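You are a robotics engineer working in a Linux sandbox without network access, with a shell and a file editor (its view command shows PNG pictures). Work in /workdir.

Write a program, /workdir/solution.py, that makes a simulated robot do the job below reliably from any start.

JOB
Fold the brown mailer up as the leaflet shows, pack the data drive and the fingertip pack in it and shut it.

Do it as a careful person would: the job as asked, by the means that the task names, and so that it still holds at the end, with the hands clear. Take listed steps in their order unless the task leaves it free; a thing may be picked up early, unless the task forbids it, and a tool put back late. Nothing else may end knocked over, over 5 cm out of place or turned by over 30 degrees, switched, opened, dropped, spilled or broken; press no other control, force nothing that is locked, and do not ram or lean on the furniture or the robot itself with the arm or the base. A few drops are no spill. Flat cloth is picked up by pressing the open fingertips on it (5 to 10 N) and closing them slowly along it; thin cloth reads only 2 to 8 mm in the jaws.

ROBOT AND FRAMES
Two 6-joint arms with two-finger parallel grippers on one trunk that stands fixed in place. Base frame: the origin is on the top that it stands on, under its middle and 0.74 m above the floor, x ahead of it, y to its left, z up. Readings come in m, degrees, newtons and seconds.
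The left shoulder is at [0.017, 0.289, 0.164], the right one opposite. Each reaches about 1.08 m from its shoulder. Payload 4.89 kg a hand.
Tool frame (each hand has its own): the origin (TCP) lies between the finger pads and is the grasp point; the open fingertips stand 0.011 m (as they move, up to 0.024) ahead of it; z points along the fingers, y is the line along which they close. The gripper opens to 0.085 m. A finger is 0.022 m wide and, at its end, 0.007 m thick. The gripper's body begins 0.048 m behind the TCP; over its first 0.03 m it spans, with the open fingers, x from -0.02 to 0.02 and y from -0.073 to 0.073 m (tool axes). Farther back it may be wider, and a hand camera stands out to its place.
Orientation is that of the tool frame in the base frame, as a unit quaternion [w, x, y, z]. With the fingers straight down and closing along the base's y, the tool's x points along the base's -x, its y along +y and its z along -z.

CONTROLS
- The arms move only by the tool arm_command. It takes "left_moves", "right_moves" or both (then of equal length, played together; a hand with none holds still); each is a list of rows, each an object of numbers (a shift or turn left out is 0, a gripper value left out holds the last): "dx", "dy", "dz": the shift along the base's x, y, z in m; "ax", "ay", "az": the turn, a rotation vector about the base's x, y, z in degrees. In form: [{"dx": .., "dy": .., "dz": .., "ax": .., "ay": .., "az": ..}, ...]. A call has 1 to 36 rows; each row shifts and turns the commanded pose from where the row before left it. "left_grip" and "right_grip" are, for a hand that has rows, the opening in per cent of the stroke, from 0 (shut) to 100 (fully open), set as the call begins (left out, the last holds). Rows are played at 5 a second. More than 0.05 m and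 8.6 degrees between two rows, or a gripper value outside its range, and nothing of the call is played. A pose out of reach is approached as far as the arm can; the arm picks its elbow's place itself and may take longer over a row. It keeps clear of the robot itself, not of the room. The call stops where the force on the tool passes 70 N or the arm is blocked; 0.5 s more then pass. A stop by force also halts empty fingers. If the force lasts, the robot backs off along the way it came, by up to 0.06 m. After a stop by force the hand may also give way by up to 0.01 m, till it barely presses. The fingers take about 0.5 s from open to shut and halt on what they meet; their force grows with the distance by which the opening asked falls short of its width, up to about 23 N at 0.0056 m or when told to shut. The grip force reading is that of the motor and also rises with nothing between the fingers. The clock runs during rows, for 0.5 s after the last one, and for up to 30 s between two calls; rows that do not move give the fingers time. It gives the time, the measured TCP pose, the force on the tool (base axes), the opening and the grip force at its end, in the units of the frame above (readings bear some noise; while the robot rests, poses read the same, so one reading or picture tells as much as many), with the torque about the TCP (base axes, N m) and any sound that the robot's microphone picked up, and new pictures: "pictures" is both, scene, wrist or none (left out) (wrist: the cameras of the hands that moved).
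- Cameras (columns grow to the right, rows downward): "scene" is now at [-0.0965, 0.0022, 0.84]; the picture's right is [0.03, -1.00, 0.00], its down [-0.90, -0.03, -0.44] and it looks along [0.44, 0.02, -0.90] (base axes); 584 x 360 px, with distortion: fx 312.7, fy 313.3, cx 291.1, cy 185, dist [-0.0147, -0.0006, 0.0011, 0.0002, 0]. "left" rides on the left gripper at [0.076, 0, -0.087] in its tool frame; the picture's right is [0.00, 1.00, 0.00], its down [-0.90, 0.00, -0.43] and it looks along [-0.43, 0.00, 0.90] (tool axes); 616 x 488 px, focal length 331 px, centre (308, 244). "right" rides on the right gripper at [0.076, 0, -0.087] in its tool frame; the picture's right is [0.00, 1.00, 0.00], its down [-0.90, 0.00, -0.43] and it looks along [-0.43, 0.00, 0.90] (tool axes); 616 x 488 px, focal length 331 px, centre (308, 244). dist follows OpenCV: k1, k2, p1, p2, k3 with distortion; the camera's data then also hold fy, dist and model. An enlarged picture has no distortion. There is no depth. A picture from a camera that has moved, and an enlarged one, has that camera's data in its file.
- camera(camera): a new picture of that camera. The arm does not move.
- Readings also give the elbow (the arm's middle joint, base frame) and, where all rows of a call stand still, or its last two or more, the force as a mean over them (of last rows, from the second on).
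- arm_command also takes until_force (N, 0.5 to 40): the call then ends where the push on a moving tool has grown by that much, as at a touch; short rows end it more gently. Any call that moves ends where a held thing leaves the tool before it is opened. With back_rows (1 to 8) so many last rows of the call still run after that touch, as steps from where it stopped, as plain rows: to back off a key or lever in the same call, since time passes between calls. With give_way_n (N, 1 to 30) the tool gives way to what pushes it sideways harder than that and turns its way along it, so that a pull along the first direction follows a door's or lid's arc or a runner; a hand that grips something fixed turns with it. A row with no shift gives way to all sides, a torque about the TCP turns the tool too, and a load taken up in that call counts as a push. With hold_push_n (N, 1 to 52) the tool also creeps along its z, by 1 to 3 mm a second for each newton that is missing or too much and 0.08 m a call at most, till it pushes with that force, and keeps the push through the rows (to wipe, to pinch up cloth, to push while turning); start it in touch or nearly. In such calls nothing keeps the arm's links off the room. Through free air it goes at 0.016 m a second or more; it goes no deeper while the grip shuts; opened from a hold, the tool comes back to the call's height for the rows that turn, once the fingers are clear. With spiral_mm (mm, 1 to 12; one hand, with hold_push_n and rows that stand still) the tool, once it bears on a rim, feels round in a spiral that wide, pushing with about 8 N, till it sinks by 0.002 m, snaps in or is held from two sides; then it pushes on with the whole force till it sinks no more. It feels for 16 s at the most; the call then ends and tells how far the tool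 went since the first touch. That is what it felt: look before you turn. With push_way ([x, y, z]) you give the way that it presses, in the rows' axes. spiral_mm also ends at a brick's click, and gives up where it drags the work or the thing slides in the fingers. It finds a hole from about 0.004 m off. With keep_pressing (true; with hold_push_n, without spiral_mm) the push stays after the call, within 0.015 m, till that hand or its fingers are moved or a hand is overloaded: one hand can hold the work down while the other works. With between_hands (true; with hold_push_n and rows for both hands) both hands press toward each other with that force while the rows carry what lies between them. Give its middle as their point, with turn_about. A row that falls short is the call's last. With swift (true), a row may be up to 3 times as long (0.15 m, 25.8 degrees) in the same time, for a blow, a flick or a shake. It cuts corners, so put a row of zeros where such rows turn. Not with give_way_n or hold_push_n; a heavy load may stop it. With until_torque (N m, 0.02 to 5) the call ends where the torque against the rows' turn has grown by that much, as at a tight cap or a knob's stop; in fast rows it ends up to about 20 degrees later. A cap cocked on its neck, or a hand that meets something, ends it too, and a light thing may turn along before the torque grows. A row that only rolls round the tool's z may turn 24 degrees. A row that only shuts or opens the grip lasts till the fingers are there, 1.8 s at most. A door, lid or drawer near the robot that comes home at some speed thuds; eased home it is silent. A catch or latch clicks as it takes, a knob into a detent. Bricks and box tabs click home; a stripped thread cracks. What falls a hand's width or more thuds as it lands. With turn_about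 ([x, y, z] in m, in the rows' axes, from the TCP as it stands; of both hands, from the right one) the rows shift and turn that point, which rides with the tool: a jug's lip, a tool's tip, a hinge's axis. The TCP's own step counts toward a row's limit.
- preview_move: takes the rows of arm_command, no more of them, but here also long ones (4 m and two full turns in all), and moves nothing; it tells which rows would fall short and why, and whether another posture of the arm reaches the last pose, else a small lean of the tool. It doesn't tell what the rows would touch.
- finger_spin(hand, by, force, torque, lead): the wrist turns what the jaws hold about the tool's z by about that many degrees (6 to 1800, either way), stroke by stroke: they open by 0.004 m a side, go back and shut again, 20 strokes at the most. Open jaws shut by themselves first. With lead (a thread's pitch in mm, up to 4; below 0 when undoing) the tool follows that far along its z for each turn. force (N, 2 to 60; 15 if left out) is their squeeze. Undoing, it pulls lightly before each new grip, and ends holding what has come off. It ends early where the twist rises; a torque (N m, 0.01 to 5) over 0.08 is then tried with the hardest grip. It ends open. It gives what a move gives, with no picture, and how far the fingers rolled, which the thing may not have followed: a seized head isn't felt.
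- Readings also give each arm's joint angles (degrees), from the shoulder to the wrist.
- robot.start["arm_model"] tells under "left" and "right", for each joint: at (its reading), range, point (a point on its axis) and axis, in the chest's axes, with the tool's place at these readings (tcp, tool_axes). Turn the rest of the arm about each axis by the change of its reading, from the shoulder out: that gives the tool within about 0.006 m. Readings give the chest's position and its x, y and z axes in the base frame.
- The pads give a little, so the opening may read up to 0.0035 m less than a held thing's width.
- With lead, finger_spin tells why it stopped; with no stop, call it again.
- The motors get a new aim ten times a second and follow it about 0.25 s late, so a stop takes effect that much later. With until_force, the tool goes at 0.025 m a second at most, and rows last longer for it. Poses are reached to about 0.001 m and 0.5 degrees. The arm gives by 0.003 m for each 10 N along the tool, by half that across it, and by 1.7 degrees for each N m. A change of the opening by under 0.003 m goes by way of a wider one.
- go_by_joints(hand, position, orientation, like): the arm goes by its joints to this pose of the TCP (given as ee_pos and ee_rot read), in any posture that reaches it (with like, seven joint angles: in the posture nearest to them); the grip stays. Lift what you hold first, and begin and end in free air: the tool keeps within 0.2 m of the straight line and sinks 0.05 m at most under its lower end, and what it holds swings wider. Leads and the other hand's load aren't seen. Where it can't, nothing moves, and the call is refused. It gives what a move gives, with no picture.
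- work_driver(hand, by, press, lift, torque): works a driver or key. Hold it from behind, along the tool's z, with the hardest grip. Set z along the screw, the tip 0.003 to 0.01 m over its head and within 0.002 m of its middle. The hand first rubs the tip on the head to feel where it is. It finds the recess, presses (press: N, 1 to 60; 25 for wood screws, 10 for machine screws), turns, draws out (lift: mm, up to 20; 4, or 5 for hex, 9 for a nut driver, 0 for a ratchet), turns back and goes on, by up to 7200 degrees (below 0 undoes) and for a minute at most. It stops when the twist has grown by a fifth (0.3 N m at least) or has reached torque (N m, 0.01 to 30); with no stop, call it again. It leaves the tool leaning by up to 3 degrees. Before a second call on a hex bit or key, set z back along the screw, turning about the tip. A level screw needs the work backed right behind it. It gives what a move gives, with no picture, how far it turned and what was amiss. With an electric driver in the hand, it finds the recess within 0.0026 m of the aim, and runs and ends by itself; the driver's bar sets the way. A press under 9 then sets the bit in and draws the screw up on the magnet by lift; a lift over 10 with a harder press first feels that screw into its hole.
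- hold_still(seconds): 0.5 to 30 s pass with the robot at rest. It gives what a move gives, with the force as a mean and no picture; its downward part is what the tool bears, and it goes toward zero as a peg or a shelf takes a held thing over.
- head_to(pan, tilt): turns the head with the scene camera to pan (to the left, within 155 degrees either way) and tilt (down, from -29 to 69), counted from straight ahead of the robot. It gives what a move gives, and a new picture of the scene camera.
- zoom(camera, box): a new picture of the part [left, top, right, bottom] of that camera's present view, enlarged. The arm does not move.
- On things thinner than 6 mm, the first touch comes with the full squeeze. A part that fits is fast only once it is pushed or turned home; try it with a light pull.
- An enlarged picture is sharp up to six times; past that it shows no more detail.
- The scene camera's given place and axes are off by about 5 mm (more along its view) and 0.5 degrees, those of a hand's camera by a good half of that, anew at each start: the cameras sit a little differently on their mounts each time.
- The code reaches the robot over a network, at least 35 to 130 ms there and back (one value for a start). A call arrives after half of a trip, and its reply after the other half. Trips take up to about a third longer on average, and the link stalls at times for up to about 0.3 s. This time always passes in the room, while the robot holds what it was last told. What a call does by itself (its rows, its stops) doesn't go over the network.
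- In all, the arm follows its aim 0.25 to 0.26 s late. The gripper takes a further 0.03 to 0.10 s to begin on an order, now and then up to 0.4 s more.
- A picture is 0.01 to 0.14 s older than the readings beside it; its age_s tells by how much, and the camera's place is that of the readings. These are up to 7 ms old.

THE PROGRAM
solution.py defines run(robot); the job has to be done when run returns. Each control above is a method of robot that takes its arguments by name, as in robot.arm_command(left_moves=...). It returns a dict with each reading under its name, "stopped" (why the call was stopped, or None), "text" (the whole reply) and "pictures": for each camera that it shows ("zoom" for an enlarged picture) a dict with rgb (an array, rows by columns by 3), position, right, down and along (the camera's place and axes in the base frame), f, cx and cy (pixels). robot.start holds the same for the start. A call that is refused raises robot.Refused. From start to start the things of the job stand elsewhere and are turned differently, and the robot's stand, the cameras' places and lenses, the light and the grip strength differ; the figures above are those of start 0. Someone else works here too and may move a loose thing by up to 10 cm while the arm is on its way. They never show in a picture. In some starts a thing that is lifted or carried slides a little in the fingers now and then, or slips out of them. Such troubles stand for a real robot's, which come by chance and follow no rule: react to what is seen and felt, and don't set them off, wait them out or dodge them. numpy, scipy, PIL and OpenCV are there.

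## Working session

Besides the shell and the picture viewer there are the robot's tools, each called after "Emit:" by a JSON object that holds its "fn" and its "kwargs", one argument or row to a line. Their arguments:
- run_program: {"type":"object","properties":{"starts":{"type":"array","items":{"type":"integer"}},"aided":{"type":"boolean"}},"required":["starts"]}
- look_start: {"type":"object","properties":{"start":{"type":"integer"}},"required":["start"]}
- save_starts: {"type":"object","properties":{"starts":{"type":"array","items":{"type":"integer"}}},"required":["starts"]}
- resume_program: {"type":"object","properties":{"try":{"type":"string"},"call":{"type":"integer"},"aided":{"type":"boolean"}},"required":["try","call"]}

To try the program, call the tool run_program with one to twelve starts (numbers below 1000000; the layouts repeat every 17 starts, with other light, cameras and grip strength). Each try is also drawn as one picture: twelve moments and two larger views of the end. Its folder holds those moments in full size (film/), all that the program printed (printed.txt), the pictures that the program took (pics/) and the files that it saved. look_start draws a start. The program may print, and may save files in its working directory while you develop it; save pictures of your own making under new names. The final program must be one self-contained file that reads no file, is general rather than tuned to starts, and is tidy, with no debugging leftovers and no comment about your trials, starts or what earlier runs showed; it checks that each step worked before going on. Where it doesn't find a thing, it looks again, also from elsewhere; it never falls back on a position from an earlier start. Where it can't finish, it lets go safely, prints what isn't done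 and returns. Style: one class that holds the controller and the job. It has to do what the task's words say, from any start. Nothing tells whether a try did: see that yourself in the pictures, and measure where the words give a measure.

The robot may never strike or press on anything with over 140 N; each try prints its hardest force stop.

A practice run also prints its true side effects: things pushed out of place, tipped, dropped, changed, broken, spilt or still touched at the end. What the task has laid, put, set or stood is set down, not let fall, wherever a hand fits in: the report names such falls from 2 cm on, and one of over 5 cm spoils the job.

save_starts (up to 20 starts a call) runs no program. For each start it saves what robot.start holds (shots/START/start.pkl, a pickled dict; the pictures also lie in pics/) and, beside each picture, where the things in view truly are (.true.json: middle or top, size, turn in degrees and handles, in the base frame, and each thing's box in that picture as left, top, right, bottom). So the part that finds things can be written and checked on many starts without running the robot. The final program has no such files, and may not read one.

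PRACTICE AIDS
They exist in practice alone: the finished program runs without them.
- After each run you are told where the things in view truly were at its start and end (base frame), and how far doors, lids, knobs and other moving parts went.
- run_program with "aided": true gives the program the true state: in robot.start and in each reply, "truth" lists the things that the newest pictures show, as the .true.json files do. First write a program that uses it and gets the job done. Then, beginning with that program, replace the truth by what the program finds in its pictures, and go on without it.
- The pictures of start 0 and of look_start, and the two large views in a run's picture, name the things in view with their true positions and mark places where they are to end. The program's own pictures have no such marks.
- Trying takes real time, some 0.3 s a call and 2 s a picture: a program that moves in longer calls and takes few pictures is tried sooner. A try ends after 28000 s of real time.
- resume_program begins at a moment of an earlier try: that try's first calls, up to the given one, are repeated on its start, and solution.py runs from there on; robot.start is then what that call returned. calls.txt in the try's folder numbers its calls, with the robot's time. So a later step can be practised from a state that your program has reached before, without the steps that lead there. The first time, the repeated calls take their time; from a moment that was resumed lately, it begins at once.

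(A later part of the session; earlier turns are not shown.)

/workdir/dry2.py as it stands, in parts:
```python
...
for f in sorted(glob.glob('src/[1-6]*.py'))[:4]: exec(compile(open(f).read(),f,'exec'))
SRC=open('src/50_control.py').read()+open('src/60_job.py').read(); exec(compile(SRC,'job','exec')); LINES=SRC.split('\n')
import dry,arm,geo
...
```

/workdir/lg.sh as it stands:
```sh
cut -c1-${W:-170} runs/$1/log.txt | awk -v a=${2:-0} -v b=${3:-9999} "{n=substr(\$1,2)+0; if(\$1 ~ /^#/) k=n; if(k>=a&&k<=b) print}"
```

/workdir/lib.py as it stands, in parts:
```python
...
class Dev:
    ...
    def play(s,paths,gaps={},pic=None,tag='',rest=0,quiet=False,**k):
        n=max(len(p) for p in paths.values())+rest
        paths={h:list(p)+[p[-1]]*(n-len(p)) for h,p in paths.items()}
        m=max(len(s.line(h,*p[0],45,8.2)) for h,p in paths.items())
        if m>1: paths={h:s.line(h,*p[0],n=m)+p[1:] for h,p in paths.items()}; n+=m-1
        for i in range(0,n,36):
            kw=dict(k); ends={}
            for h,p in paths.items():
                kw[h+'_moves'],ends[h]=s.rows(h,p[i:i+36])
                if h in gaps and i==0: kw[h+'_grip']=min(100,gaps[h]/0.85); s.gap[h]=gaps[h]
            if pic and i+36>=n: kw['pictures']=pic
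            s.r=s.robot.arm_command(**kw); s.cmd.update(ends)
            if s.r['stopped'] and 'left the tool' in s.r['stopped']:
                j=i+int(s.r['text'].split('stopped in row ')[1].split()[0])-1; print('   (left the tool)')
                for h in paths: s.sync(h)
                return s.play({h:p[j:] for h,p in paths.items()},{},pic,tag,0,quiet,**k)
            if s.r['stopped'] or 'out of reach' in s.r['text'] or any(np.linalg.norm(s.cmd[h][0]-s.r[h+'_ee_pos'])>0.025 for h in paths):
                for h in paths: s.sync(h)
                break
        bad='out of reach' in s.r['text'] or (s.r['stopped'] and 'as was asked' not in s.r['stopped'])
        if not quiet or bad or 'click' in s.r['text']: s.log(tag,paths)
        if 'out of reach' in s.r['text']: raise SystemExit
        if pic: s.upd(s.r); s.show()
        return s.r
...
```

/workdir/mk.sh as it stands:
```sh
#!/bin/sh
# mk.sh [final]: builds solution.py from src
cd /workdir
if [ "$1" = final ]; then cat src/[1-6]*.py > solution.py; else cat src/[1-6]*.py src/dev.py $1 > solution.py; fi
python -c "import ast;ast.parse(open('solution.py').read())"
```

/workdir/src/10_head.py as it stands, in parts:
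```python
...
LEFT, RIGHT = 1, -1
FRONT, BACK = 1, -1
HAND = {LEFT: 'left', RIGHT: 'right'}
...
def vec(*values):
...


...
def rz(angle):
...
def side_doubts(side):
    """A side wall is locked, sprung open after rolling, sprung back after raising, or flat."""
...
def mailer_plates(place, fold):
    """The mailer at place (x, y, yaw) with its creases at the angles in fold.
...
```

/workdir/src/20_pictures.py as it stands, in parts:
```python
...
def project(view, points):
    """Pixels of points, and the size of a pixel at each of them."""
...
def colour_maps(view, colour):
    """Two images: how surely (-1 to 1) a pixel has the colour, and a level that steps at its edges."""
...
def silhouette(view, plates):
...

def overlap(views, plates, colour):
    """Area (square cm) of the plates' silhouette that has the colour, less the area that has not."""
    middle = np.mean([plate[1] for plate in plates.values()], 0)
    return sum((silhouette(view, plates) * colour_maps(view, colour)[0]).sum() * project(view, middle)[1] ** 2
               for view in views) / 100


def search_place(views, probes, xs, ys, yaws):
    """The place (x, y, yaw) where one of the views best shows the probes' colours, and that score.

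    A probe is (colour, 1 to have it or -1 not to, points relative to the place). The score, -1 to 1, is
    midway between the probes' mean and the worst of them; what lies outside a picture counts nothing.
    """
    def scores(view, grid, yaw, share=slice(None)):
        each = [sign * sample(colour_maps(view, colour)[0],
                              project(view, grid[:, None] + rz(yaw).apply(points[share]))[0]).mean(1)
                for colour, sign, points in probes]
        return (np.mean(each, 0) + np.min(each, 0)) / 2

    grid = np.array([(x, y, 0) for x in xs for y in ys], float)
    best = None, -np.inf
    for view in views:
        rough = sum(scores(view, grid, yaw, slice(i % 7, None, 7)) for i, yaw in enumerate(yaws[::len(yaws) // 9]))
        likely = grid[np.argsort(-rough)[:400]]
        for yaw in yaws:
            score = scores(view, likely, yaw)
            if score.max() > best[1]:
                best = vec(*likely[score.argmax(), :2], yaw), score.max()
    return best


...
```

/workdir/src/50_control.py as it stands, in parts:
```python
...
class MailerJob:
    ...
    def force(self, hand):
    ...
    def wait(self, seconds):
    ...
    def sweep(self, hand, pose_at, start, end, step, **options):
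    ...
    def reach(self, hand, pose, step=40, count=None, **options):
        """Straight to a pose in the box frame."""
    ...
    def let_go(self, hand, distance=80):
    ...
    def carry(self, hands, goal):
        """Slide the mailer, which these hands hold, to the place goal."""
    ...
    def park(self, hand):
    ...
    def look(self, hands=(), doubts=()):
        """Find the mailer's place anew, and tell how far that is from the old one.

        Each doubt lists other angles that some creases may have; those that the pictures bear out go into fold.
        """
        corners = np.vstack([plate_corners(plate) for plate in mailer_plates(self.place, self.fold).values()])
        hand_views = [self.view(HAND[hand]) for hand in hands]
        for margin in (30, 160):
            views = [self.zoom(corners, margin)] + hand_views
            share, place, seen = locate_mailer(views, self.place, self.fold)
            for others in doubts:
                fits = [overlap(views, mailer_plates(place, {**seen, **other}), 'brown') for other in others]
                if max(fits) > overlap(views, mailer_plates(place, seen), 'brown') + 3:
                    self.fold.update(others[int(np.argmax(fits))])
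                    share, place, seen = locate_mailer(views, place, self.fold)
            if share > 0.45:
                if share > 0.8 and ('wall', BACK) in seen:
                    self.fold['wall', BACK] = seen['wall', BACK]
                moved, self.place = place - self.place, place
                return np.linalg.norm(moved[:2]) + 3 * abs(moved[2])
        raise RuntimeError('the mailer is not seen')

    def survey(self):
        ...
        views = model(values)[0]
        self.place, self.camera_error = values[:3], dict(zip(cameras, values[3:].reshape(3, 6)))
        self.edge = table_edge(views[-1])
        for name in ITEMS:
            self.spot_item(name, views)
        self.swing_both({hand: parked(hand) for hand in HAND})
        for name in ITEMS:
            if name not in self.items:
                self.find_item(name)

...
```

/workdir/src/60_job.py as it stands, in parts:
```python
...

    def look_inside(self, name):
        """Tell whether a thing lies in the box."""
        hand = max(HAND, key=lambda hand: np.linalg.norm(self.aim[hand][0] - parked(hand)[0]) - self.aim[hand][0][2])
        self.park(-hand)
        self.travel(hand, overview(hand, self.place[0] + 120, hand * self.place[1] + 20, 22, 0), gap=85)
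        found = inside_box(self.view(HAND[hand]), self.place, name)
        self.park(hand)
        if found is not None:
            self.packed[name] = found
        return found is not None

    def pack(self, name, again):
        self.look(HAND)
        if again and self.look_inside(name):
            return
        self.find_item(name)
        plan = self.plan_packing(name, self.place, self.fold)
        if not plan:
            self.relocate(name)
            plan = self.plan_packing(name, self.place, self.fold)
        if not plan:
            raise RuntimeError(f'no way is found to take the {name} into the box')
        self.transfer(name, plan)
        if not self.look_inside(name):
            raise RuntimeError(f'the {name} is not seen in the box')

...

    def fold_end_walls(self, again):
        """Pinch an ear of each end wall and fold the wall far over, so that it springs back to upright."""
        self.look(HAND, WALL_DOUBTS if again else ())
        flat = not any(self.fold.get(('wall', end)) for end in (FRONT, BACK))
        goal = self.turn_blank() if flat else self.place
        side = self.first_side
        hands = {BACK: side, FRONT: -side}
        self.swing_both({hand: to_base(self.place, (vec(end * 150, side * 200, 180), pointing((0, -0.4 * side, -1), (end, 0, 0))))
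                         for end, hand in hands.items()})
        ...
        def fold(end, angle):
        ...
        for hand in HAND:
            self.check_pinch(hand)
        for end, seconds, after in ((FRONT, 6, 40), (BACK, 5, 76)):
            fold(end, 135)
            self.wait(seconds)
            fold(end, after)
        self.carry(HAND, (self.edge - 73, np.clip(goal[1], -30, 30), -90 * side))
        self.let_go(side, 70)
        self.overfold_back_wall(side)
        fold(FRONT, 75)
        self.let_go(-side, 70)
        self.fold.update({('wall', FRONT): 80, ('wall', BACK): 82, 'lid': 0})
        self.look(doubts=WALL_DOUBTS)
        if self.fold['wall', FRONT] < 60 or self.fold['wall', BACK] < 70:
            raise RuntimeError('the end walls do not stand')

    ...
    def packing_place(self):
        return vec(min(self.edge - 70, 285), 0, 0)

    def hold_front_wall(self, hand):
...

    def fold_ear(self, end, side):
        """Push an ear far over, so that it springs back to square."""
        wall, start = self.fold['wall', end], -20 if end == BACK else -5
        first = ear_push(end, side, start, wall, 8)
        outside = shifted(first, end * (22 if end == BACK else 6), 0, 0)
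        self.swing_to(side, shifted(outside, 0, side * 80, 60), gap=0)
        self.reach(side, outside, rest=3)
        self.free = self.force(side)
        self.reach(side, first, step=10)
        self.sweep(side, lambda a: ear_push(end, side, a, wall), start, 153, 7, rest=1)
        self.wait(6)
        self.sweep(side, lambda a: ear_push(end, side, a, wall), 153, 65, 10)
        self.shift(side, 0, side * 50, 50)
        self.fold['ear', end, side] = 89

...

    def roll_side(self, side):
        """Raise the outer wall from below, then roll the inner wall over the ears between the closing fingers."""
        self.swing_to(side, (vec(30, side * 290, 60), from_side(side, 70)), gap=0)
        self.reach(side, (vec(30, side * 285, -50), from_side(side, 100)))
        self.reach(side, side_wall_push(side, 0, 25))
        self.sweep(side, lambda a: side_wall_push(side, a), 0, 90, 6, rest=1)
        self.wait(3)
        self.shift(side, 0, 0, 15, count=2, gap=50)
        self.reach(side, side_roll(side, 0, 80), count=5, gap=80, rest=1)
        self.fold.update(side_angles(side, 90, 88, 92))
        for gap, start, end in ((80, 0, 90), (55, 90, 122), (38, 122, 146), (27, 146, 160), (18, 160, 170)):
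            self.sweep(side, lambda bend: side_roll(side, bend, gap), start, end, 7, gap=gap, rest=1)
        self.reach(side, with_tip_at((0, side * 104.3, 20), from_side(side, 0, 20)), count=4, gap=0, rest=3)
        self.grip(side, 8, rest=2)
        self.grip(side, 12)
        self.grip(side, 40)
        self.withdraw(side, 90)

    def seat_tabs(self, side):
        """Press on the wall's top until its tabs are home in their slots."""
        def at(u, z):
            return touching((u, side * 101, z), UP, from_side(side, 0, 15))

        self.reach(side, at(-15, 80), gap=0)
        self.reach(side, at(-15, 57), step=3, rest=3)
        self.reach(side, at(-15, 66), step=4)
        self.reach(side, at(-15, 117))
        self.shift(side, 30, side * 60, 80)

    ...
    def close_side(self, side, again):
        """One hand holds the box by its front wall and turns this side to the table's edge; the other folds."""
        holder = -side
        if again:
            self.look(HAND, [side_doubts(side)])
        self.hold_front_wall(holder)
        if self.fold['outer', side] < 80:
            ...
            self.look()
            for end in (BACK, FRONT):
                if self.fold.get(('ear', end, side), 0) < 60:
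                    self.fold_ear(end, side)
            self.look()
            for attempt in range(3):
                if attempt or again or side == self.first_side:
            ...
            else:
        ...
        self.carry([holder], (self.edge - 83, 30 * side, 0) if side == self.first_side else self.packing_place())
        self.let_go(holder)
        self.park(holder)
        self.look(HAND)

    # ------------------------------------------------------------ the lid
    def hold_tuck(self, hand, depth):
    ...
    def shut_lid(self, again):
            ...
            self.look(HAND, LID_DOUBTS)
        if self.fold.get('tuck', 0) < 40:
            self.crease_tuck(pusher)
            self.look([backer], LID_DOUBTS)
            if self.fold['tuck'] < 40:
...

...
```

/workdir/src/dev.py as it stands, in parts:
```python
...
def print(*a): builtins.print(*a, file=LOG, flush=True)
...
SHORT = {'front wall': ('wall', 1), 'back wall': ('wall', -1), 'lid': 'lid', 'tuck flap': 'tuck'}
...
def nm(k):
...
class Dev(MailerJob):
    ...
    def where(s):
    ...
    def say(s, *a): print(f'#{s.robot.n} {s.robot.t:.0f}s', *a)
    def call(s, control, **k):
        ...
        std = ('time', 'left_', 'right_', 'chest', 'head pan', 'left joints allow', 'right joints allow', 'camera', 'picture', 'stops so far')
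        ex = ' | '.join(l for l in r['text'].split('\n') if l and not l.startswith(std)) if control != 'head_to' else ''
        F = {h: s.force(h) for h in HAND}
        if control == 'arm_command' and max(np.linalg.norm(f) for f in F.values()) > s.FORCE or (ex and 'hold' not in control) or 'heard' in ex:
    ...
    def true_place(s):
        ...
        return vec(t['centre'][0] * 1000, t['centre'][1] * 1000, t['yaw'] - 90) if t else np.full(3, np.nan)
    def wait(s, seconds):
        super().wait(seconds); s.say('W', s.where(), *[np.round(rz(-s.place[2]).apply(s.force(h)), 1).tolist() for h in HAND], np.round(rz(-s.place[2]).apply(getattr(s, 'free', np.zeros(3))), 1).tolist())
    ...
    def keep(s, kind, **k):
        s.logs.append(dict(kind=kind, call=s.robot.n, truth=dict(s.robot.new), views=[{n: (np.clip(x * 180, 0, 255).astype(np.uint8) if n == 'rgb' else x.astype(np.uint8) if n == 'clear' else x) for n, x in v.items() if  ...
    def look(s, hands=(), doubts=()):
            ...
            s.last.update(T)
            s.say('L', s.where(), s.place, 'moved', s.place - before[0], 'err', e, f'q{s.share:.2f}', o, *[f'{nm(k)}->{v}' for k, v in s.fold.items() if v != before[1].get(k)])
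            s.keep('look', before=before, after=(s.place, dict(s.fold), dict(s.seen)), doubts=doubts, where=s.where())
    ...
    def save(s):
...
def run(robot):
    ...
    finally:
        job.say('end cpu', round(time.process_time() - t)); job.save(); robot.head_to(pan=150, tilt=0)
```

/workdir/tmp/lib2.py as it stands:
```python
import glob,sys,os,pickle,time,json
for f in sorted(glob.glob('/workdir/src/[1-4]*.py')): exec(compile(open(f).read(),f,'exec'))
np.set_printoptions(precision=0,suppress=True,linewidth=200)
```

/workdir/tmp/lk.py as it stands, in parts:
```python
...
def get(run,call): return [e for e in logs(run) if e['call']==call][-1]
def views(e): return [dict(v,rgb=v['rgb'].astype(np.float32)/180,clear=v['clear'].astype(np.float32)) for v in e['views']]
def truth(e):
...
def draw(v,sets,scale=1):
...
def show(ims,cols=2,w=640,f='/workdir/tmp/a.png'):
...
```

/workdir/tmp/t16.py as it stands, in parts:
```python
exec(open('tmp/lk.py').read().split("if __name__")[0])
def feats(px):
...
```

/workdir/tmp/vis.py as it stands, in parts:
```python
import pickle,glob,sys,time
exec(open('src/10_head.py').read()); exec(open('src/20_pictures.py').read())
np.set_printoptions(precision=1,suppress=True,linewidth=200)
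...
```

```bash
cd /workdir; python - <<'EOF'
p='src/20_pictures.py'; s=open(p).read()
a=s.index("def overlap("); b=s.index("def search_place")
s=s[:a]+'''def overlap(views, place, fold):
    """Area (square cm) of the mailer's silhouette that is card, less the area that is not."""
    plates = mailer_plates(place, fold)
    return sum((silhouette(view, plates) * colour_maps(view, 'brown')[0]).sum() * project(view, plates['floor'][1])[1] ** 2
               for view in views) / 100


'''+s[b:]
open(p,'w').write(s)
p='src/50_control.py'; s=open(p).read()
s=s.replace("overlap(views, mailer_plates(place, {**seen, **other}), 'brown')","overlap(views, place, {**seen, **other})").replace("overlap(views, mailer_plates(place, seen), 'brown')","overlap(views, place, seen)")
open(p,'w').write(s)
p='src/60_job.py'; s=open(p).read()
s=s.replace('''        self.reach(side, outside, rest=3)
        self.free = self.force(side)
''','''        self.reach(side, outside)
''')
s=s.replace('''            for end in (BACK, FRONT):
                if self.fold.get(('ear', end, side), 0) < 60:
                    self.fold_ear(end, side)
            self.look()
''','''            for _ in range(3):
                for end in (BACK, FRONT):
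                    if self.fold.get(('ear', end, side), 0) < 60:
                        self.fold_ear(end, side)
                self.look(HAND, [[{('ear', end, side): angle} for angle in (-15, 10, 35)] for end in (BACK, FRONT)])
                if min(self.fold['ear', end, side] for end in (BACK, FRONT)) > 60:
                    break
            else:
                raise RuntimeError('an ear is not folded in')
''')
s=s.replace("vec(min(self.edge - 70, 285), 0, 0)","vec(min(self.edge - 95, 275), 0, 0)")
s=s.replace('''    def fold_ear(self''','''    def square_up(self):
        """Find the open box, and slide it back to its place if it has left it."""
        self.look(HAND)
        off = self.place - self.packing_place()
        if np.linalg.norm(off[:2]) > 28 or abs(off[2]) > 7:
            hand = LEFT if off[1] > 0 else RIGHT
            self.hold_front_wall(hand)
            self.carry([hand], self.packing_place())
            self.let_go(hand)
            self.park(hand)
            self.look(HAND)

    def fold_ear(self''')
s=s.replace('''    def pack(self, name, again):
        self.look(HAND)
''','''    def pack(self, name, again):
        self.square_up()
''')
s=s.replace('''        self.look(HAND)
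        self.hold_tuck(-side, 66)''','''        self.square_up()
        self.hold_tuck(-side, 66)''')
s=s.replace('''        if self.fold.get('tuck', 0) < 40:
            self.crease_tuck''','''        if self.fold.get('tuck', 0) < 40:
            self.square_up()
            self.crease_tuck''')
s=s.replace('''        self.let_go(holder)
        self.park(holder)
        self.look(HAND)
''','''        self.let_go(holder)
        self.park(holder)
''')
s=s.replace('''        holder = -side
        if again:
            self.look(HAND, [side_doubts(side)])
''','''        holder = -side
        if again or side != self.first_side:
            self.look(HAND, [side_doubts(side)] if again else ())
''')
open(p,'w').write(s)
p='src/dev.py'; s=open(p).read()
a=s.index("    def wait(s, seconds)"); b=s.index("    def look_inside")
s=s[:a]+'''    def sweep(s, *a, **k):
        r = super().sweep(*a, **k); w = s.where()
        if w.split(':')[0] in ('push_on', 'shut_lid'):
            s.robot.new = {}; s.robot.camera(camera='scene'); T = {SHORT[n]: t['now'] for n, t in s.robot.new.items() if n in SHORT}
            s.say('P', w, 'off', s.true_place() - s.place, *[f'{nm(k)}{T[k]:.0f}' for k in ('lid', 'tuck', ('wall', 1), ('wall', -1), ('wing', 1), ('wing', -1)) if k in T], *[rz(-s.place[2]).apply(s.force(h)) for h in HAND])
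        return r
'''+s[b:]
s=s.replace("np.clip(x * 180, 0, 255).astype(np.uint8) if n == 'rgb' else x.astype(np.uint8) if n == 'clear'","cv2.imencode('.jpg', np.clip(x * 180, 0, 255).astype(np.uint8), [cv2.IMWRITE_JPEG_QUALITY, 95, cv2.IMWRITE_JPEG_SAMPLING_FACTOR, 0x111111])[1] if n == 'rgb' else cv2.imencode('.png', x.astype(np.uint8))[1] if n == 'clear'")
s=s.replace("f'{nm(k)}->{v}' for k, v in s.fold.items() if v != before[1].get(k)","f'{nm(k)}->{v:.0f}' for k, v in s.fold.items() if abs(v - before[1].get(k, 0)) > 9")
s=s.replace("if control != 'head_to' else ''","if control != 'head_to' else ''\n        ex = ex.replace('the force on the tool changed by as much as was asked', 'touch').replace('the commanded pose', 'cmd').split('; cmd')[0]")
s=s.replace("job.save(); robot.head_to(pan=150, tilt=0)","job.save()")
open(p,'w').write(s)
p='tmp/lk.py'; s=open(p).read()
s=s.replace("def views(e): return [dict(v,rgb=v['rgb'].astype(np.float32)/180,clear=v['clear'].astype(np.float32)) for v in e['views']]","def dec(x,d): return x if x.ndim==d and x.shape[-1]>1 else cv2.imdecode(x,-1)\ndef views(e): return [dict(v,rgb=dec(v['rgb'],3).astype(np.float32)/180,clear=dec(v['clear'],2).astype(np.float32)) for v in e['views']]")
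open(p,'w').write(s)
EOF
python -c "
import cv2,numpy as np
print(cv2.imencode('.jpg',np.zeros((9,9,3),np.uint8),[cv2.IMWRITE_JPEG_QUALITY, 95, cv2.IMWRITE_JPEG_SAMPLING_FACTOR, 0x111111])[1].shape)"
python dry2.py 11 3 > tmp/d1.txt & python dry2.py 0 6 15; wait; cat tmp/d1.txt; rm runs/03[689]*/looks.pkl; ./mk.sh
```

```text
(634,)
0 438 [309. -43.  25.] side -1 y 30 way []; d:R(30, 180, 0)t0->[271. -35.   0.]; f:L(25, 180, 0)t0->[271.  35.   0.] 227 calls 581s cpu 20 
     fold_wing:694 ['left hits tuck', 'right hits tuck']
6 388 [261. -47. -20.] side 1 y -90 way []; d:R(25, 180, 0)t180->[271. -35.   0.]; f:L(40, 180, -16)t0->[271.  35.   0.] 227 calls 588s cpu 22 
     fold_wing:694 ['left hits tuck', 'right hits tuck']
15 438 [281.   9.  28.] side -1 y 30 way []; d:R(25, 180, 0)t0->[271. -35.   0.]; f:L(35, 180, -8)t0->[271.  35.   0.] 227 calls 581s cpu 19 
     fold_wing:694 ['left hits tuck', 'right hits tuck']
11 338 [170.  -1. -11.] side 1 y -90 way ['f']; f:L(25, 180, 0)t180->[276. 405.   0.]; d:R(25, 0, 0)t180->[239. -35.   0.]; f:L(25, 180, 0)t0->[239.  35.   0.] 241 calls 607s cpu 20 
     fold_wing:694 ['left hits tuck', 'right hits tuck']
3 338 [184. -84. -10.] side 1 y -90 way []; d:R(25, 180, 0)t0->[239. -35.   0.]; f:L(25, 0, 0)t180->[239.  35.   0.] 226 calls 573s cpu 20 
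     fold_wing:694 ['left hits tuck', 'right hits tuck']
```

Emit:
{"fn": "run_program", "kwargs": {
  "starts": [11,12,4,9],
  "aided": true
}}

```text
start 11: the program ran to its end; ended at 842 s after 386 calls; force stops 0; side effects: none; picture: runs/041_start11/film.png
truly, at the start (base frame, m): brown mailer middle [0.17, -0.001, 0.002], turned 79.0 degrees; data drive middle [0.241, -0.348, 0.008], turned 160.0 degrees; brown mailer inside top [0.166, 0.0, 0.003], turned 79.0 degrees; fingertip pack middle [0.04, 0.245, 0.01], turned 109.0 degrees
truly, at the end (base frame, m): brown mailer middle [0.274, 0.0, 0.002], turned 90.0 degrees; brown mailer right wall top middle [0.274, 0.105, 0.065], turned to 90.7 degrees (shut 90.0, open 0.0); brown mailer left wall top middle [0.275, -0.105, 0.065], turned to 89.1 degrees (shut 90.0, open 0.0); brown mailer right front ear middle [0.314, 0.105, 0.034], turned to 89.5 degrees (shut 90.0, open 0.0); brown mailer left front ear middle [0.314, -0.105, 0.034], turned to 89.6 degrees (shut 90.0, open 0.0); brown mailer right outer wall middle [0.274, 0.109, 0.033], turned to 89.6 degrees (shut 90.0, open 0.0); brown mailer left outer wall middle [0.275, -0.108, 0.033], turned to 89.6 degrees (shut 90.0, open 0.0); brown mailer left lid wing middle [0.275, -0.096, 0.041], turned to 91.9 degrees (shut 90.0, open 0.0); brown mailer right lid wing middle [0.275, 0.095, 0.041], turned to 94.4 degrees (shut 90.0, open 0.0); brown mailer right inner wall middle [0.274, 0.101, 0.033], turned to 88.6 degrees (shut 90.0, open 0.0); brown mailer left inner wall middle [0.275, -0.101, 0.034], turned to 90.2 degrees (shut 90.0, open 0.0); brown mailer tuck flap middle [0.338, 0.0, 0.036], turned to 89.7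 degrees (shut 90.0, open 0.0); brown mailer front wall middle [0.344, 0.0, 0.033], turned to 84.7 degrees (shut 90.0, open 0.0); brown mailer lid middle [0.274, 0.0, 0.064], turned to 89.4 degrees (shut 90.0, open 0.0)
truly, parts that move: brown mailer right front ear turns from 90 (shut) to 0 (open) degrees: -0 at the start, -3 to 150.5 on the way, 89.5 at the end; brown mailer left front ear turns from 90 (shut) to 0 (open) degrees: -0 at the start, -0.1 to 154.8 on the way, 89.6 at the end; brown mailer front wall turns from 90 (shut) to 0 (open) degrees: 0 at the start, -0.4 to 134.3 on the way, 84.7 at the end; brown mailer right wall top turns from 90 (shut) to 0 (open) degrees: 0 at the start, 0 to 98.2 on the way, 90.7 at the end; brown mailer right inner wall turns from 90 (shut) to 0 (open) degrees: 0 at the start, 0 to 108.9 on the way, 88.6 at the end; brown mailer right outer wall turns from 90 (shut) to 0 (open) degrees: 0 at the start, -3 to 90.4 on the way, 89.6 at the end; brown mailer left outer wall turns from 90 (shut) to 0 (open) degrees: 0 at the start, 0 to 90.4 on the way, 89.6 at the end; brown mailer left wall top turns from 90 (shut) to 0 (open) degrees: 0 at the start, 0 to 98.5 on the way, 89.1 at the end

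start 12: the program ran to its end; ended at 891 s after 413 calls; force stops 0; side effects: none; picture: runs/041_start12/film.png
truly, at the start (base frame, m): brown mailer middle [0.277, -0.054, 0.002], turned 100.0 degrees; data drive middle [0.153, -0.307, 0.008], turned -16.0 degrees; brown mailer inside top [0.273, -0.055, 0.003], turned 100.0 degrees; fingertip pack middle [0.187, 0.296, 0.01], turned 29.0 degrees; brown mailer right front ear middle [0.348, 0.096, 0.002], turned to -0.0 degrees (shut 90.0, open 0.0); brown mailer front wall middle [0.374, -0.036, 0.002], turned to 0.0 degrees (shut 90.0, open 0.0); brown mailer right wall top middle [0.246, 0.118, 0.002], turned to 0.0 degrees (shut 90.0, open 0.0); brown mailer right outer wall middle [0.252, 0.084, 0.002], turned to 0.0 degrees (shut 90.0, open 0.0); brown mailer right inner wall middle [0.24, 0.152, 0.002], turned to 0.0 degrees (shut 90.0, open 0.0)
truly, at the end (base frame, m): brown mailer middle [0.299, -0.004, 0.002], turned 86.0 degrees; brown mailer right wall top middle [0.306, 0.101, 0.065], turned to 86.0 degrees (shut 90.0, open 0.0); brown mailer left wall top middle [0.293, -0.109, 0.065], turned to 87.9 degrees (shut 90.0, open 0.0); brown mailer right outer wall middle [0.307, 0.104, 0.033], turned to 89.6 degrees (shut 90.0, open 0.0); brown mailer left outer wall middle [0.292, -0.112, 0.033], turned to 89.6 degrees (shut 90.0, open 0.0); brown mailer right lid wing middle [0.307, 0.092, 0.041], turned to 92.5 degrees (shut 90.0, open 0.0); brown mailer left lid wing middle [0.295, -0.099, 0.041], turned to 93.4 degrees (shut 90.0, open 0.0); brown mailer right inner wall middle [0.306, 0.097, 0.034], turned to 93.3 degrees (shut 90.0, open 0.0); brown mailer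 left inner wall middle [0.293, -0.105, 0.034], turned to 91.4 degrees (shut 90.0, open 0.0); brown mailer tuck flap middle [0.363, -0.008, 0.036], turned to 90.7 degrees (shut 90.0, open 0.0); brown mailer front wall middle [0.366, -0.008, 0.033], turned to 89.1 degrees (shut 90.0, open 0.0); brown mailer lid middle [0.299, -0.004, 0.064], turned to 88.9 degrees (shut 90.0, open 0.0); brown mailer back wall middle [0.234, 0.0, 0.033], turned to 91.2 degrees (shut 90.0, open 0.0)
truly, parts that move: brown mailer right front ear turns from 90 (shut) to 0 (open) degrees: -0 at the start, -5.3 to 155.8 on the way, 89.6 at the end; brown mailer front wall turns from 90 (shut) to 0 (open) degrees: 0 at the start, 0 to 134.3 on the way, 89.1 at the end; brown mailer right wall top turns from 90 (shut) to 0 (open) degrees: 0 at the start, 0 to 99 on the way, 86 at the end; brown mailer right outer wall turns from 90 (shut) to 0 (open) degrees: 0 at the start, -2.9 to 90.4 on the way, 89.6 at the end; brown mailer right inner wall turns from 90 (shut) to 0 (open) degrees: 0 at the start, 0 to 109.1 on the way, 93.3 at the end; brown mailer left front ear turns from 90 (shut) to 0 (open) degrees: -0 at the start, -0.3 to 151 on the way, 89.6 at the end; brown mailer left outer wall turns from 90 (shut) to 0 (open) degrees: 0 at the start, 0 to 90.4 on the way, 89.6 at the end; brown mailer left wall top turns from 90 (shut) to 0 (open) degrees: 0 at the start, 0 to 97.4 on the way, 87.9 at the end

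start 4: the program ran to its end; ended at 1050 s after 472 calls; force stops 0; side effects: none; picture: runs/041_start4/film.png
truly, at the start (base frame, m): brown mailer middle [0.297, 0.178, 0.002], turned 60.0 degrees; data drive middle [0.06, -0.16, 0.008], turned 110.0 degrees; brown mailer inside top [0.293, 0.18, 0.003], turned 60.0 degrees; fingertip pack middle [0.237, 0.571, 0.01], turned -157.0 degrees; brown mailer front wall middle [0.381, 0.129, 0.002], turned to 0.0 degrees (shut 90.0, open 0.0); brown mailer left front ear middle [0.313, 0.012, 0.002], turned to -0.0 degrees (shut 90.0, open 0.0); brown mailer right front ear middle [0.448, 0.246, 0.002], turned to -0.0 degrees (shut 90.0, open 0.0); brown mailer left outer wall middle [0.227, 0.056, 0.002], turned to 0.0 degrees (shut 90.0, open 0.0); brown mailer right outer wall middle [0.367, 0.299, 0.002], turned to 0.0 degrees (shut 90.0, open 0.0); brown mailer left wall top middle [0.209, 0.026, 0.002], turned to 0.0 degrees (shut 90.0, open 0.0); brown mailer right wall top middle [0.384, 0.329, 0.002], turned to 0.0 degrees (shut 90.0, open 0.0); brown mailer left inner wall middle [0.192, -0.004, 0.002], turned to 0.0 degrees (shut 90.0, open 0.0); brown mailer right inner wall middle [0.401, 0.359, 0.002], turned to 0.0 degrees (shut 90.0, open 0.0); brown mailer back wall middle [0.212, 0.227, 0.002], turned to -0.0 degrees (shut 90.0, open 0.0); brown mailer left back ear middle [0.146, 0.109, 0.002], turned to 0.0 degrees (shut 90.0, open 0.0); brown mailer right back ear middle [0.28, 0.343, 0.002], turned to 0.0 degrees (shut 90.0, open 0.0)
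truly, at the end (base frame, m): brown mailer middle [0.311, -0.004, 0.002], turned 87.0 degrees; brown mailer left wall top middle [0.306, -0.109, 0.064], turned to 91.2 degrees (shut 90.0, open 0.0); brown mailer right wall top middle [0.317, 0.101, 0.064], turned to 93.6 degrees (shut 90.0, open 0.0); brown mailer right outer wall middle [0.317, 0.105, 0.033], turned to 89.6 degrees (shut 90.0, open 0.0); brown mailer left outer wall middle [0.305, -0.112, 0.033], turned to 89.6 degrees (shut 90.0, open 0.0); brown mailer left lid wing middle [0.307, -0.099, 0.04], turned to 93.2 degrees (shut 90.0, open 0.0); brown mailer right lid wing middle [0.318, 0.091, 0.041], turned to 95.4 degrees (shut 90.0, open 0.0); brown mailer left inner wall middle [0.306, -0.105, 0.033], turned to 88.2 degrees (shut 90.0, open 0.0); brown mailer right inner wall middle [0.317, 0.098, 0.033], turned to 85.8 degrees (shut 90.0, open 0.0); brown mailer tuck flap middle [0.375, -0.007, 0.035], turned to 90.4 degrees (shut 90.0, open 0.0); brown mailer front wall middle [0.378, -0.007, 0.033], turned to 88.8 degrees (shut 90.0, open 0.0); brown mailer lid middle [0.311, -0.004, 0.064], turned to 89.2 degrees (shut 90.0, open 0.0); brown mailer back wall middle [0.246, 0.0, 0.033], turned to 91.2 degrees (shut 90.0, open 0.0)
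truly, parts that move: brown mailer front wall turns from 90 (shut) to 0 (open) degrees: 0 at the start, -0.2 to 134.4 on the way, 88.8 at the end; brown mailer left front ear turns from 90 (shut) to 0 (open) degrees: -0 at the start, -0 to 151.7 on the way, 89.6 at the end; brown mailer right front ear turns from 90 (shut) to 0 (open) degrees: -0 at the start, -5.3 to 153.4 on the way, 89.6 at the end; brown mailer left outer wall turns from 90 (shut) to 0 (open) degrees: 0 at the start, -1 to 90.4 on the way, 89.6 at the end; brown mailer right outer wall turns from 90 (shut) to 0 (open) degrees: 0 at the start, -2.3 to 90.4 on the way, 89.6 at the end; brown mailer left wall top turns from 90 (shut) to 0 (open) degrees: 0 at the start, 0 to 98.9 on the way, 91.2 at the end; brown mailer right wall top turns from 90 (shut) to 0 (open) degrees: 0 at the start, 0 to 99.2 on the way, 93.6 at the end; brown mailer left inner wall turns from 90 (shut) to 0 (open) degrees: 0 at the start, -0.1 to 109 on the way, 88.2 at the end

start 9: the program ran to its end; ended at 839 s after 372 calls; force stops 0; side effects: none; picture: runs/041_start9/film.png
truly, at the start (base frame, m): brown mailer middle [0.278, -0.025, 0.002], turned 79.0 degrees; data drive middle [0.257, -0.428, 0.008], turned -23.0 degrees; brown mailer inside top [0.274, -0.024, 0.003], turned 79.0 degrees; fingertip pack middle [0.127, 0.248, 0.01], turned -178.0 degrees; brown mailer right front ear middle [0.398, 0.09, 0.002], turned to -0.0 degrees (shut 90.0, open 0.0); brown mailer left front ear middle [0.348, -0.175, 0.002], turned to -0.0 degrees (shut 90.0, open 0.0); brown mailer front wall middle [0.374, -0.043, 0.002], turned to 0.0 degrees (shut 90.0, open 0.0); brown mailer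 left inner wall middle [0.239, -0.23, 0.002], turned to 0.0 degrees (shut 90.0, open 0.0); brown mailer left wall top middle [0.245, -0.197, 0.002], turned to 0.0 degrees (shut 90.0, open 0.0); brown mailer right wall top middle [0.31, 0.147, 0.002], turned to 0.0 degrees (shut 90.0, open 0.0); brown mailer right inner wall middle [0.316, 0.181, 0.002], turned to 0.0 degrees (shut 90.0, open 0.0); brown mailer right outer wall middle [0.304, 0.113, 0.002], turned to 0.0 degrees (shut 90.0, open 0.0); brown mailer left outer wall middle [0.252, -0.162, 0.002], turned to 0.0 degrees (shut 90.0, open 0.0)
truly, at the end (base frame, m): brown mailer middle [0.31, -0.002, 0.002], turned 88.0 degrees; brown mailer right wall top middle [0.314, 0.103, 0.065], turned to 89.5 degrees (shut 90.0, open 0.0); brown mailer left wall top middle [0.306, -0.107, 0.064], turned to 91.7 degrees (shut 90.0, open 0.0); brown mailer right outer wall middle [0.315, 0.107, 0.033], turned to 89.6 degrees (shut 90.0, open 0.0); brown mailer left outer wall middle [0.306, -0.11, 0.033], turned to 89.6 degrees (shut 90.0, open 0.0); brown mailer right lid wing middle [0.315, 0.093, 0.04], turned to 94.1 degrees (shut 90.0, open 0.0); brown mailer right inner wall middle [0.314, 0.1, 0.034], turned to 89.8 degrees (shut 90.0, open 0.0); brown mailer left lid wing middle [0.308, -0.097, 0.04], turned to 94.0 degrees (shut 90.0, open 0.0); brown mailer left inner wall middle [0.306, -0.103, 0.033], turned to 87.6 degrees (shut 90.0, open 0.0); brown mailer tuck flap middle [0.374, -0.004, 0.035], turned to 90.2 degrees (shut 90.0, open 0.0); brown mailer front wall middle [0.377, -0.004, 0.033], turned to 89.1 degrees (shut 90.0, open 0.0); brown mailer lid middle [0.31, -0.002, 0.064], turned to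 89.5 degrees (shut 90.0, open 0.0); brown mailer back wall middle [0.245, 0.001, 0.033], turned to 91.2 degrees (shut 90.0, open 0.0)
truly, parts that move: brown mailer right front ear turns from 90 (shut) to 0 (open) degrees: -0 at the start, -0 to 148.9 on the way, 89.6 at the end; brown mailer left front ear turns from 90 (shut) to 0 (open) degrees: -0 at the start, -4.6 to 157.4 on the way, 89.6 at the end; brown mailer front wall turns from 90 (shut) to 0 (open) degrees: 0 at the start, -0.5 to 134.1 on the way, 89.1 at the end; brown mailer left inner wall turns from 90 (shut) to 0 (open) degrees: 0 at the start, 0 to 108.8 on the way, 87.6 at the end; brown mailer left wall top turns from 90 (shut) to 0 (open) degrees: 0 at the start, -0.1 to 99 on the way, 91.7 at the end; brown mailer right wall top turns from 90 (shut) to 0 (open) degrees: 0 at the start, 0 to 98 on the way, 89.5 at the end; brown mailer right inner wall turns from 90 (shut) to 0 (open) degrees: 0 at the start, 0 to 109.1 on the way, 89.8 at the end; brown mailer right outer wall turns from 90 (shut) to 0 (open) degrees: 0 at the start, -1 to 90.4 on the way, 89.6 at the end
```

```bash
cd /workdir; cat > sm.py <<'EOF'
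"""sm.py RUNPREFIX [all]: the notable lines of the logs"""
import sys,glob,re
for d in sorted(glob.glob(f'runs/{sys.argv[1]}*')):
    print('==',d[5:])
    for l in open(d+'/log.txt'):
        l=l.rstrip(); w=l.split(); k=w[2] if l[0]=='#' else 'X'; keep=True
        if k=='L':
            e=[abs(float(x)) for x in re.search(r'err \[(.*?)\]',l).group(1).split()]; m=[abs(float(x)) for x in re.search(r'moved \[(.*?)\]',l).group(1).split()]; q=float(re.search(r' q([\d.]+)',l).group(1))
            keep=max(e)>2.5 or q<0.7 or '->' in l or max(m)>(25 if 'fold_end' in l or 'shut_lid' in l else 10)
        elif k=='I':
            e=[abs(float(x)) for x in re.search(r'err \[(.*?)\]',l).group(1).split()]; keep=max(e)>3.5 or ('False' in l and 'find_item' not in l)
        elif k=='f': keep=not ('left the tool' in l and 'roll_side' in l or 'touch' in l or 'heard: click' in l or 'seat_tabs' in l or 'overfold' in l)
        elif k in('P','survey','turn'): keep=len(sys.argv)>2
        elif k=='inside': keep='None' in l or len(sys.argv)>2
        if keep: print(re.sub(r'\[ +','[',re.sub(r'(\d)\.(?=[ \]])',r'\1',re.sub(' +',' ',l)))[:175])
EOF
python sm.py 041_start9 all; python sm.py 041_start1; python sm.py 041_start4
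```

```text
== 041_start9
#9 10s I survey:998 fing True true [127 248 -178] err [8 1 0] tilt 0 z 0.01
#10 24s survey [277 -25 -11] err [-0.9, -0.2, 0.4] edge 438.0
#13 24s turn (-1, array([375., 0., 90]), [])
#14 24s I find_item:1023 fing False true [127 248 -178] err [8 1 0] tilt 0 z 0.01
#18 39s transfer fing 1 (35, 0, 0) -12 [300 405 0]
#107 243s L close_side:1401 [357 4 50] moved [2 1 -0] err [0 1 0] q0.83 fe-92 be-83 BW74 BW->71
#213 483s transfer data -1 (25, 180, 0) 0 [271 -33 -0]
#231 534s inside data [-7 -35] (array([264., -32., 11]), 0.0, 0)
#239 547s transfer fing 1 (25, 180, 0) 0 [272 38 -0]
#257 596s inside fing [-8 36] (array([269., 37., 13]), 180.0, 0)
#318 714s P push_on:1499 off [1 1 0] lid24 tuck93 FW89 BW91 W+94 W-94 [1 -0 0] [2 -1 8]
#324 726s P push_on:1499 off [2 1 -1] lid44 tuck107 FW89 BW91 W+94 W-94 [-1 0 -1] [2 -0 3]
#326 730s P push_on:1499 off [6 1 -1] lid68 tuck116 FW89 BW91 W+94 W-94 [-3 -1 -1] [4 -2 4]
#331 741s f shut_lid:1477 r[3 -0 16] g84
#332 741s P shut_lid:1477 off [16 1 -1] lid80 tuck69 FW88 BW91 W+94 W-94 [0 -0 0] [3 -0 16]
#335 752s f shut_lid:1481 stopped in row 2 (right hand): the held thing left the tool
#341 762s L shut_lid:1484 [307 -1 0] moved [24 -0 -0] err [-1 0 0] q0.81 tuck67 lid46 lid->45 tuck->60
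While shutting the lid: the lid does not stay shut
#349 787s P push_on:1499 off [1 -0 -0] lid46 tuck67 FW90 BW91 W+94 W-94 [-1 0 -1] [-0 -0 -1]
#355 797s P push_on:1499 off [3 -0 -1] lid51 tuck91 FW90 BW91 W+94 W-94 [-3 -0 1] [3 1 2]
#358 808s P push_on:1499 off [2 -0 -1] lid74 tuck111 FW90 BW91 W+94 W-94 [-3 0 1] [4 0 1]
#364 819s P shut_lid:1477 off [7 -1 -2] lid89 tuck90 FW89 BW91 W+94 W-94 [-0 -1 0] [-0 0 3]
The mailer is folded, packed and shut.
#372 838s end cpu 81
== 041_start11
#14 23s transfer fing 1 (25, 180, 0) 0 [276 405 0]
#87 198s L close_side:1396 [256 2 -50] moved [1 2 -0] err [0 -1 -0] q0.68 FW89 BW80 be--17
#212 487s transfer data -1 (25, 0, 0) 0 [240 -36 0]
#220 500s f transfer:1107 stopped in row 6 (right hand): the held thing left the tool
While packing the data drive: stopped in row 6 (right hand): the held thing left the tool; the commanded pose is now the measured one
#232 524s inside data None (array([239., -351., 8]), 161.0, 0)
#237 536s transfer data -1 (20, 0, 0) 0 [240 -36 0]
While packing the data drive: the data drive is not in the jaws
#256 572s inside data None (array([242., -292., 8]), 174.0, 0)
#257 572s I find_item:1023 data False true [242 -292 174] err [-4 -61 -13] tilt 0 z 0.008
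#261 584s transfer data -1 (25, 0, 0) 0 [240 -36 0]
#285 629s transfer fing 1 (25, 180, 0) 0 [240 34 0]
The mailer is folded, packed and shut.
#386 842s end cpu 70
== 041_start12
#34 71s transfer data 1 (55, 0, 0) 0 [300 -405 25]
#61 125s transfer fing -1 (45, 180, 0) 0 [300 405 -25]
#254 554s transfer data -1 (25, 180, 0) 0 [269 -34 -0]
#259 564s I transfer:1095 data True true [301 -407 25] err [-4 -2 -0] tilt 0 z 0.008
#280 613s transfer fing 1 (25, 180, 0) 0 [270 36 -0]
#372 797s f shut_lid:1477 r[5 -1 17] g84
#375 806s f shut_lid:1480 r[1 -1 16] g82
#376 807s f shut_lid:1481 stopped in row 2 (right hand): the held thing left the tool
#382 816s L shut_lid:1484 [295 -2 -0] moved [20 -1 -0] err [0 0 -0] q0.81 tuck67 lid46 lid->45 tuck->60
While shutting the lid: the lid does not stay shut
The mailer is folded, packed and shut.
#413 891s end cpu 92
== 041_start4
#9 12s I survey:998 data True true [60 -160 110] err [-4 -2 -0] tilt 0 z 0.008
#9 12s I survey:998 fing False true [237 571 -157] err [-237 -571 -23] tilt 0 z 0.01
#13 30s I find_item:1030 fing False true [237 571 -157] err [-237 -571 -23] tilt 0 z 0.01
#17 41s I find_item:1030 fing False true [237 571 -157] err [-237 -571 -23] tilt 0 z 0.01
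#21 50s I find_item:1030 fing False true [237 571 -157] err [-237 -571 -23] tilt 0 z 0.01
#25 54s I find_item:1030 fing False true [237 571 -157] err [-237 -571 -23] tilt 0 z 0.01
#29 63s I find_item:1030 fing False true [237 571 -157] err [-237 -571 -23] tilt 0 z 0.01
#33 75s I find_item:1030 fing False true [237 571 -157] err [-237 -571 -23] tilt 0 z 0.01
#42 92s I find_item:1023 data True true [60 -160 110] err [-4 -2 -1] tilt 0 z 0.008
#42 92s transfer data -1 (10, 0, 0) 180 [300 -405 0]
#233 531s transfer data -1 (25, 180, 0) 0 [271 -37 0]
#267 609s transfer fing 1 (25, 180, 0) 0 [271 32 -0]
#272 620s I transfer:1095 fing False true [237 571 -157] err [0 -0 -0] tilt 0 z 0.01
While packing the fingertip pack: the fingertip pack is not where it was
#283 646s inside fing None (array([237., 571., 10]), -157.0, 0)
#295 670s I find_item:1030 fing True true [237 571 -157] err [4 -10 -2] tilt 0 z 0.01
#296 673s transfer fing 1 (25, 180, 0) 0 [272 32 -0]
#301 684s I transfer:1095 fing False true [237 571 -157] err [4 -10 -2] tilt 0 z 0.01
While packing the fingertip pack: the fingertip pack is not where it was
#312 710s inside fing None (array([237., 571., 10]), -157.0, 0)
#313 710s I find_item:1023 fing False true [237 571 -157] err [4 -10 -2] tilt 0 z 0.01
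#316 715s I find_item:1030 fing False true [237 571 -157] err [4 -10 -2] tilt 0 z 0.01
#320 726s I find_item:1030 fing False true [237 571 -157] err [4 -10 -2] tilt 0 z 0.01
#324 734s I find_item:1030 fing False true [237 571 -157] err [4 -10 -2] tilt 0 z 0.01
#328 739s I find_item:1030 fing False true [237 571 -157] err [4 -10 -2] tilt 0 z 0.01
#332 747s I find_item:1030 fing False true [237 571 -157] err [4 -10 -2] tilt 0 z 0.01
#336 759s I find_item:1030 fing False true [237 571 -157] err [4 -10 -2] tilt 0 z 0.01
#341 776s transfer fing 1 (25, 0, 0) 0 [271 32 -0]
#435 963s f shut_lid:1481 stopped in row 2 (right hand): the held thing left the tool
#441 972s L shut_lid:1484 [307 -4 -1] moved [20 -1 -1] err [-2 -1 -1] q0.82 tuck67 lid47 lid->45 tuck->60
While shutting the lid: the lid does not stay shut
The mailer is folded, packed and shut.
#472 1050s end cpu 104
```

```bash
cd /workdir; cat > tmp/t17.py <<'EOF'
exec(open('tmp/lk.py').read().split("if __name__")[0])
ims=[draw(v,[]) for c in (272,295) for v in views(get('041_start4',c))]+[draw(views(get('041_start4',c))[0],[]) for c in (21,328)]
show(ims,3,430)
EOF
python tmp/t17.py
```

```text
(no output)
```

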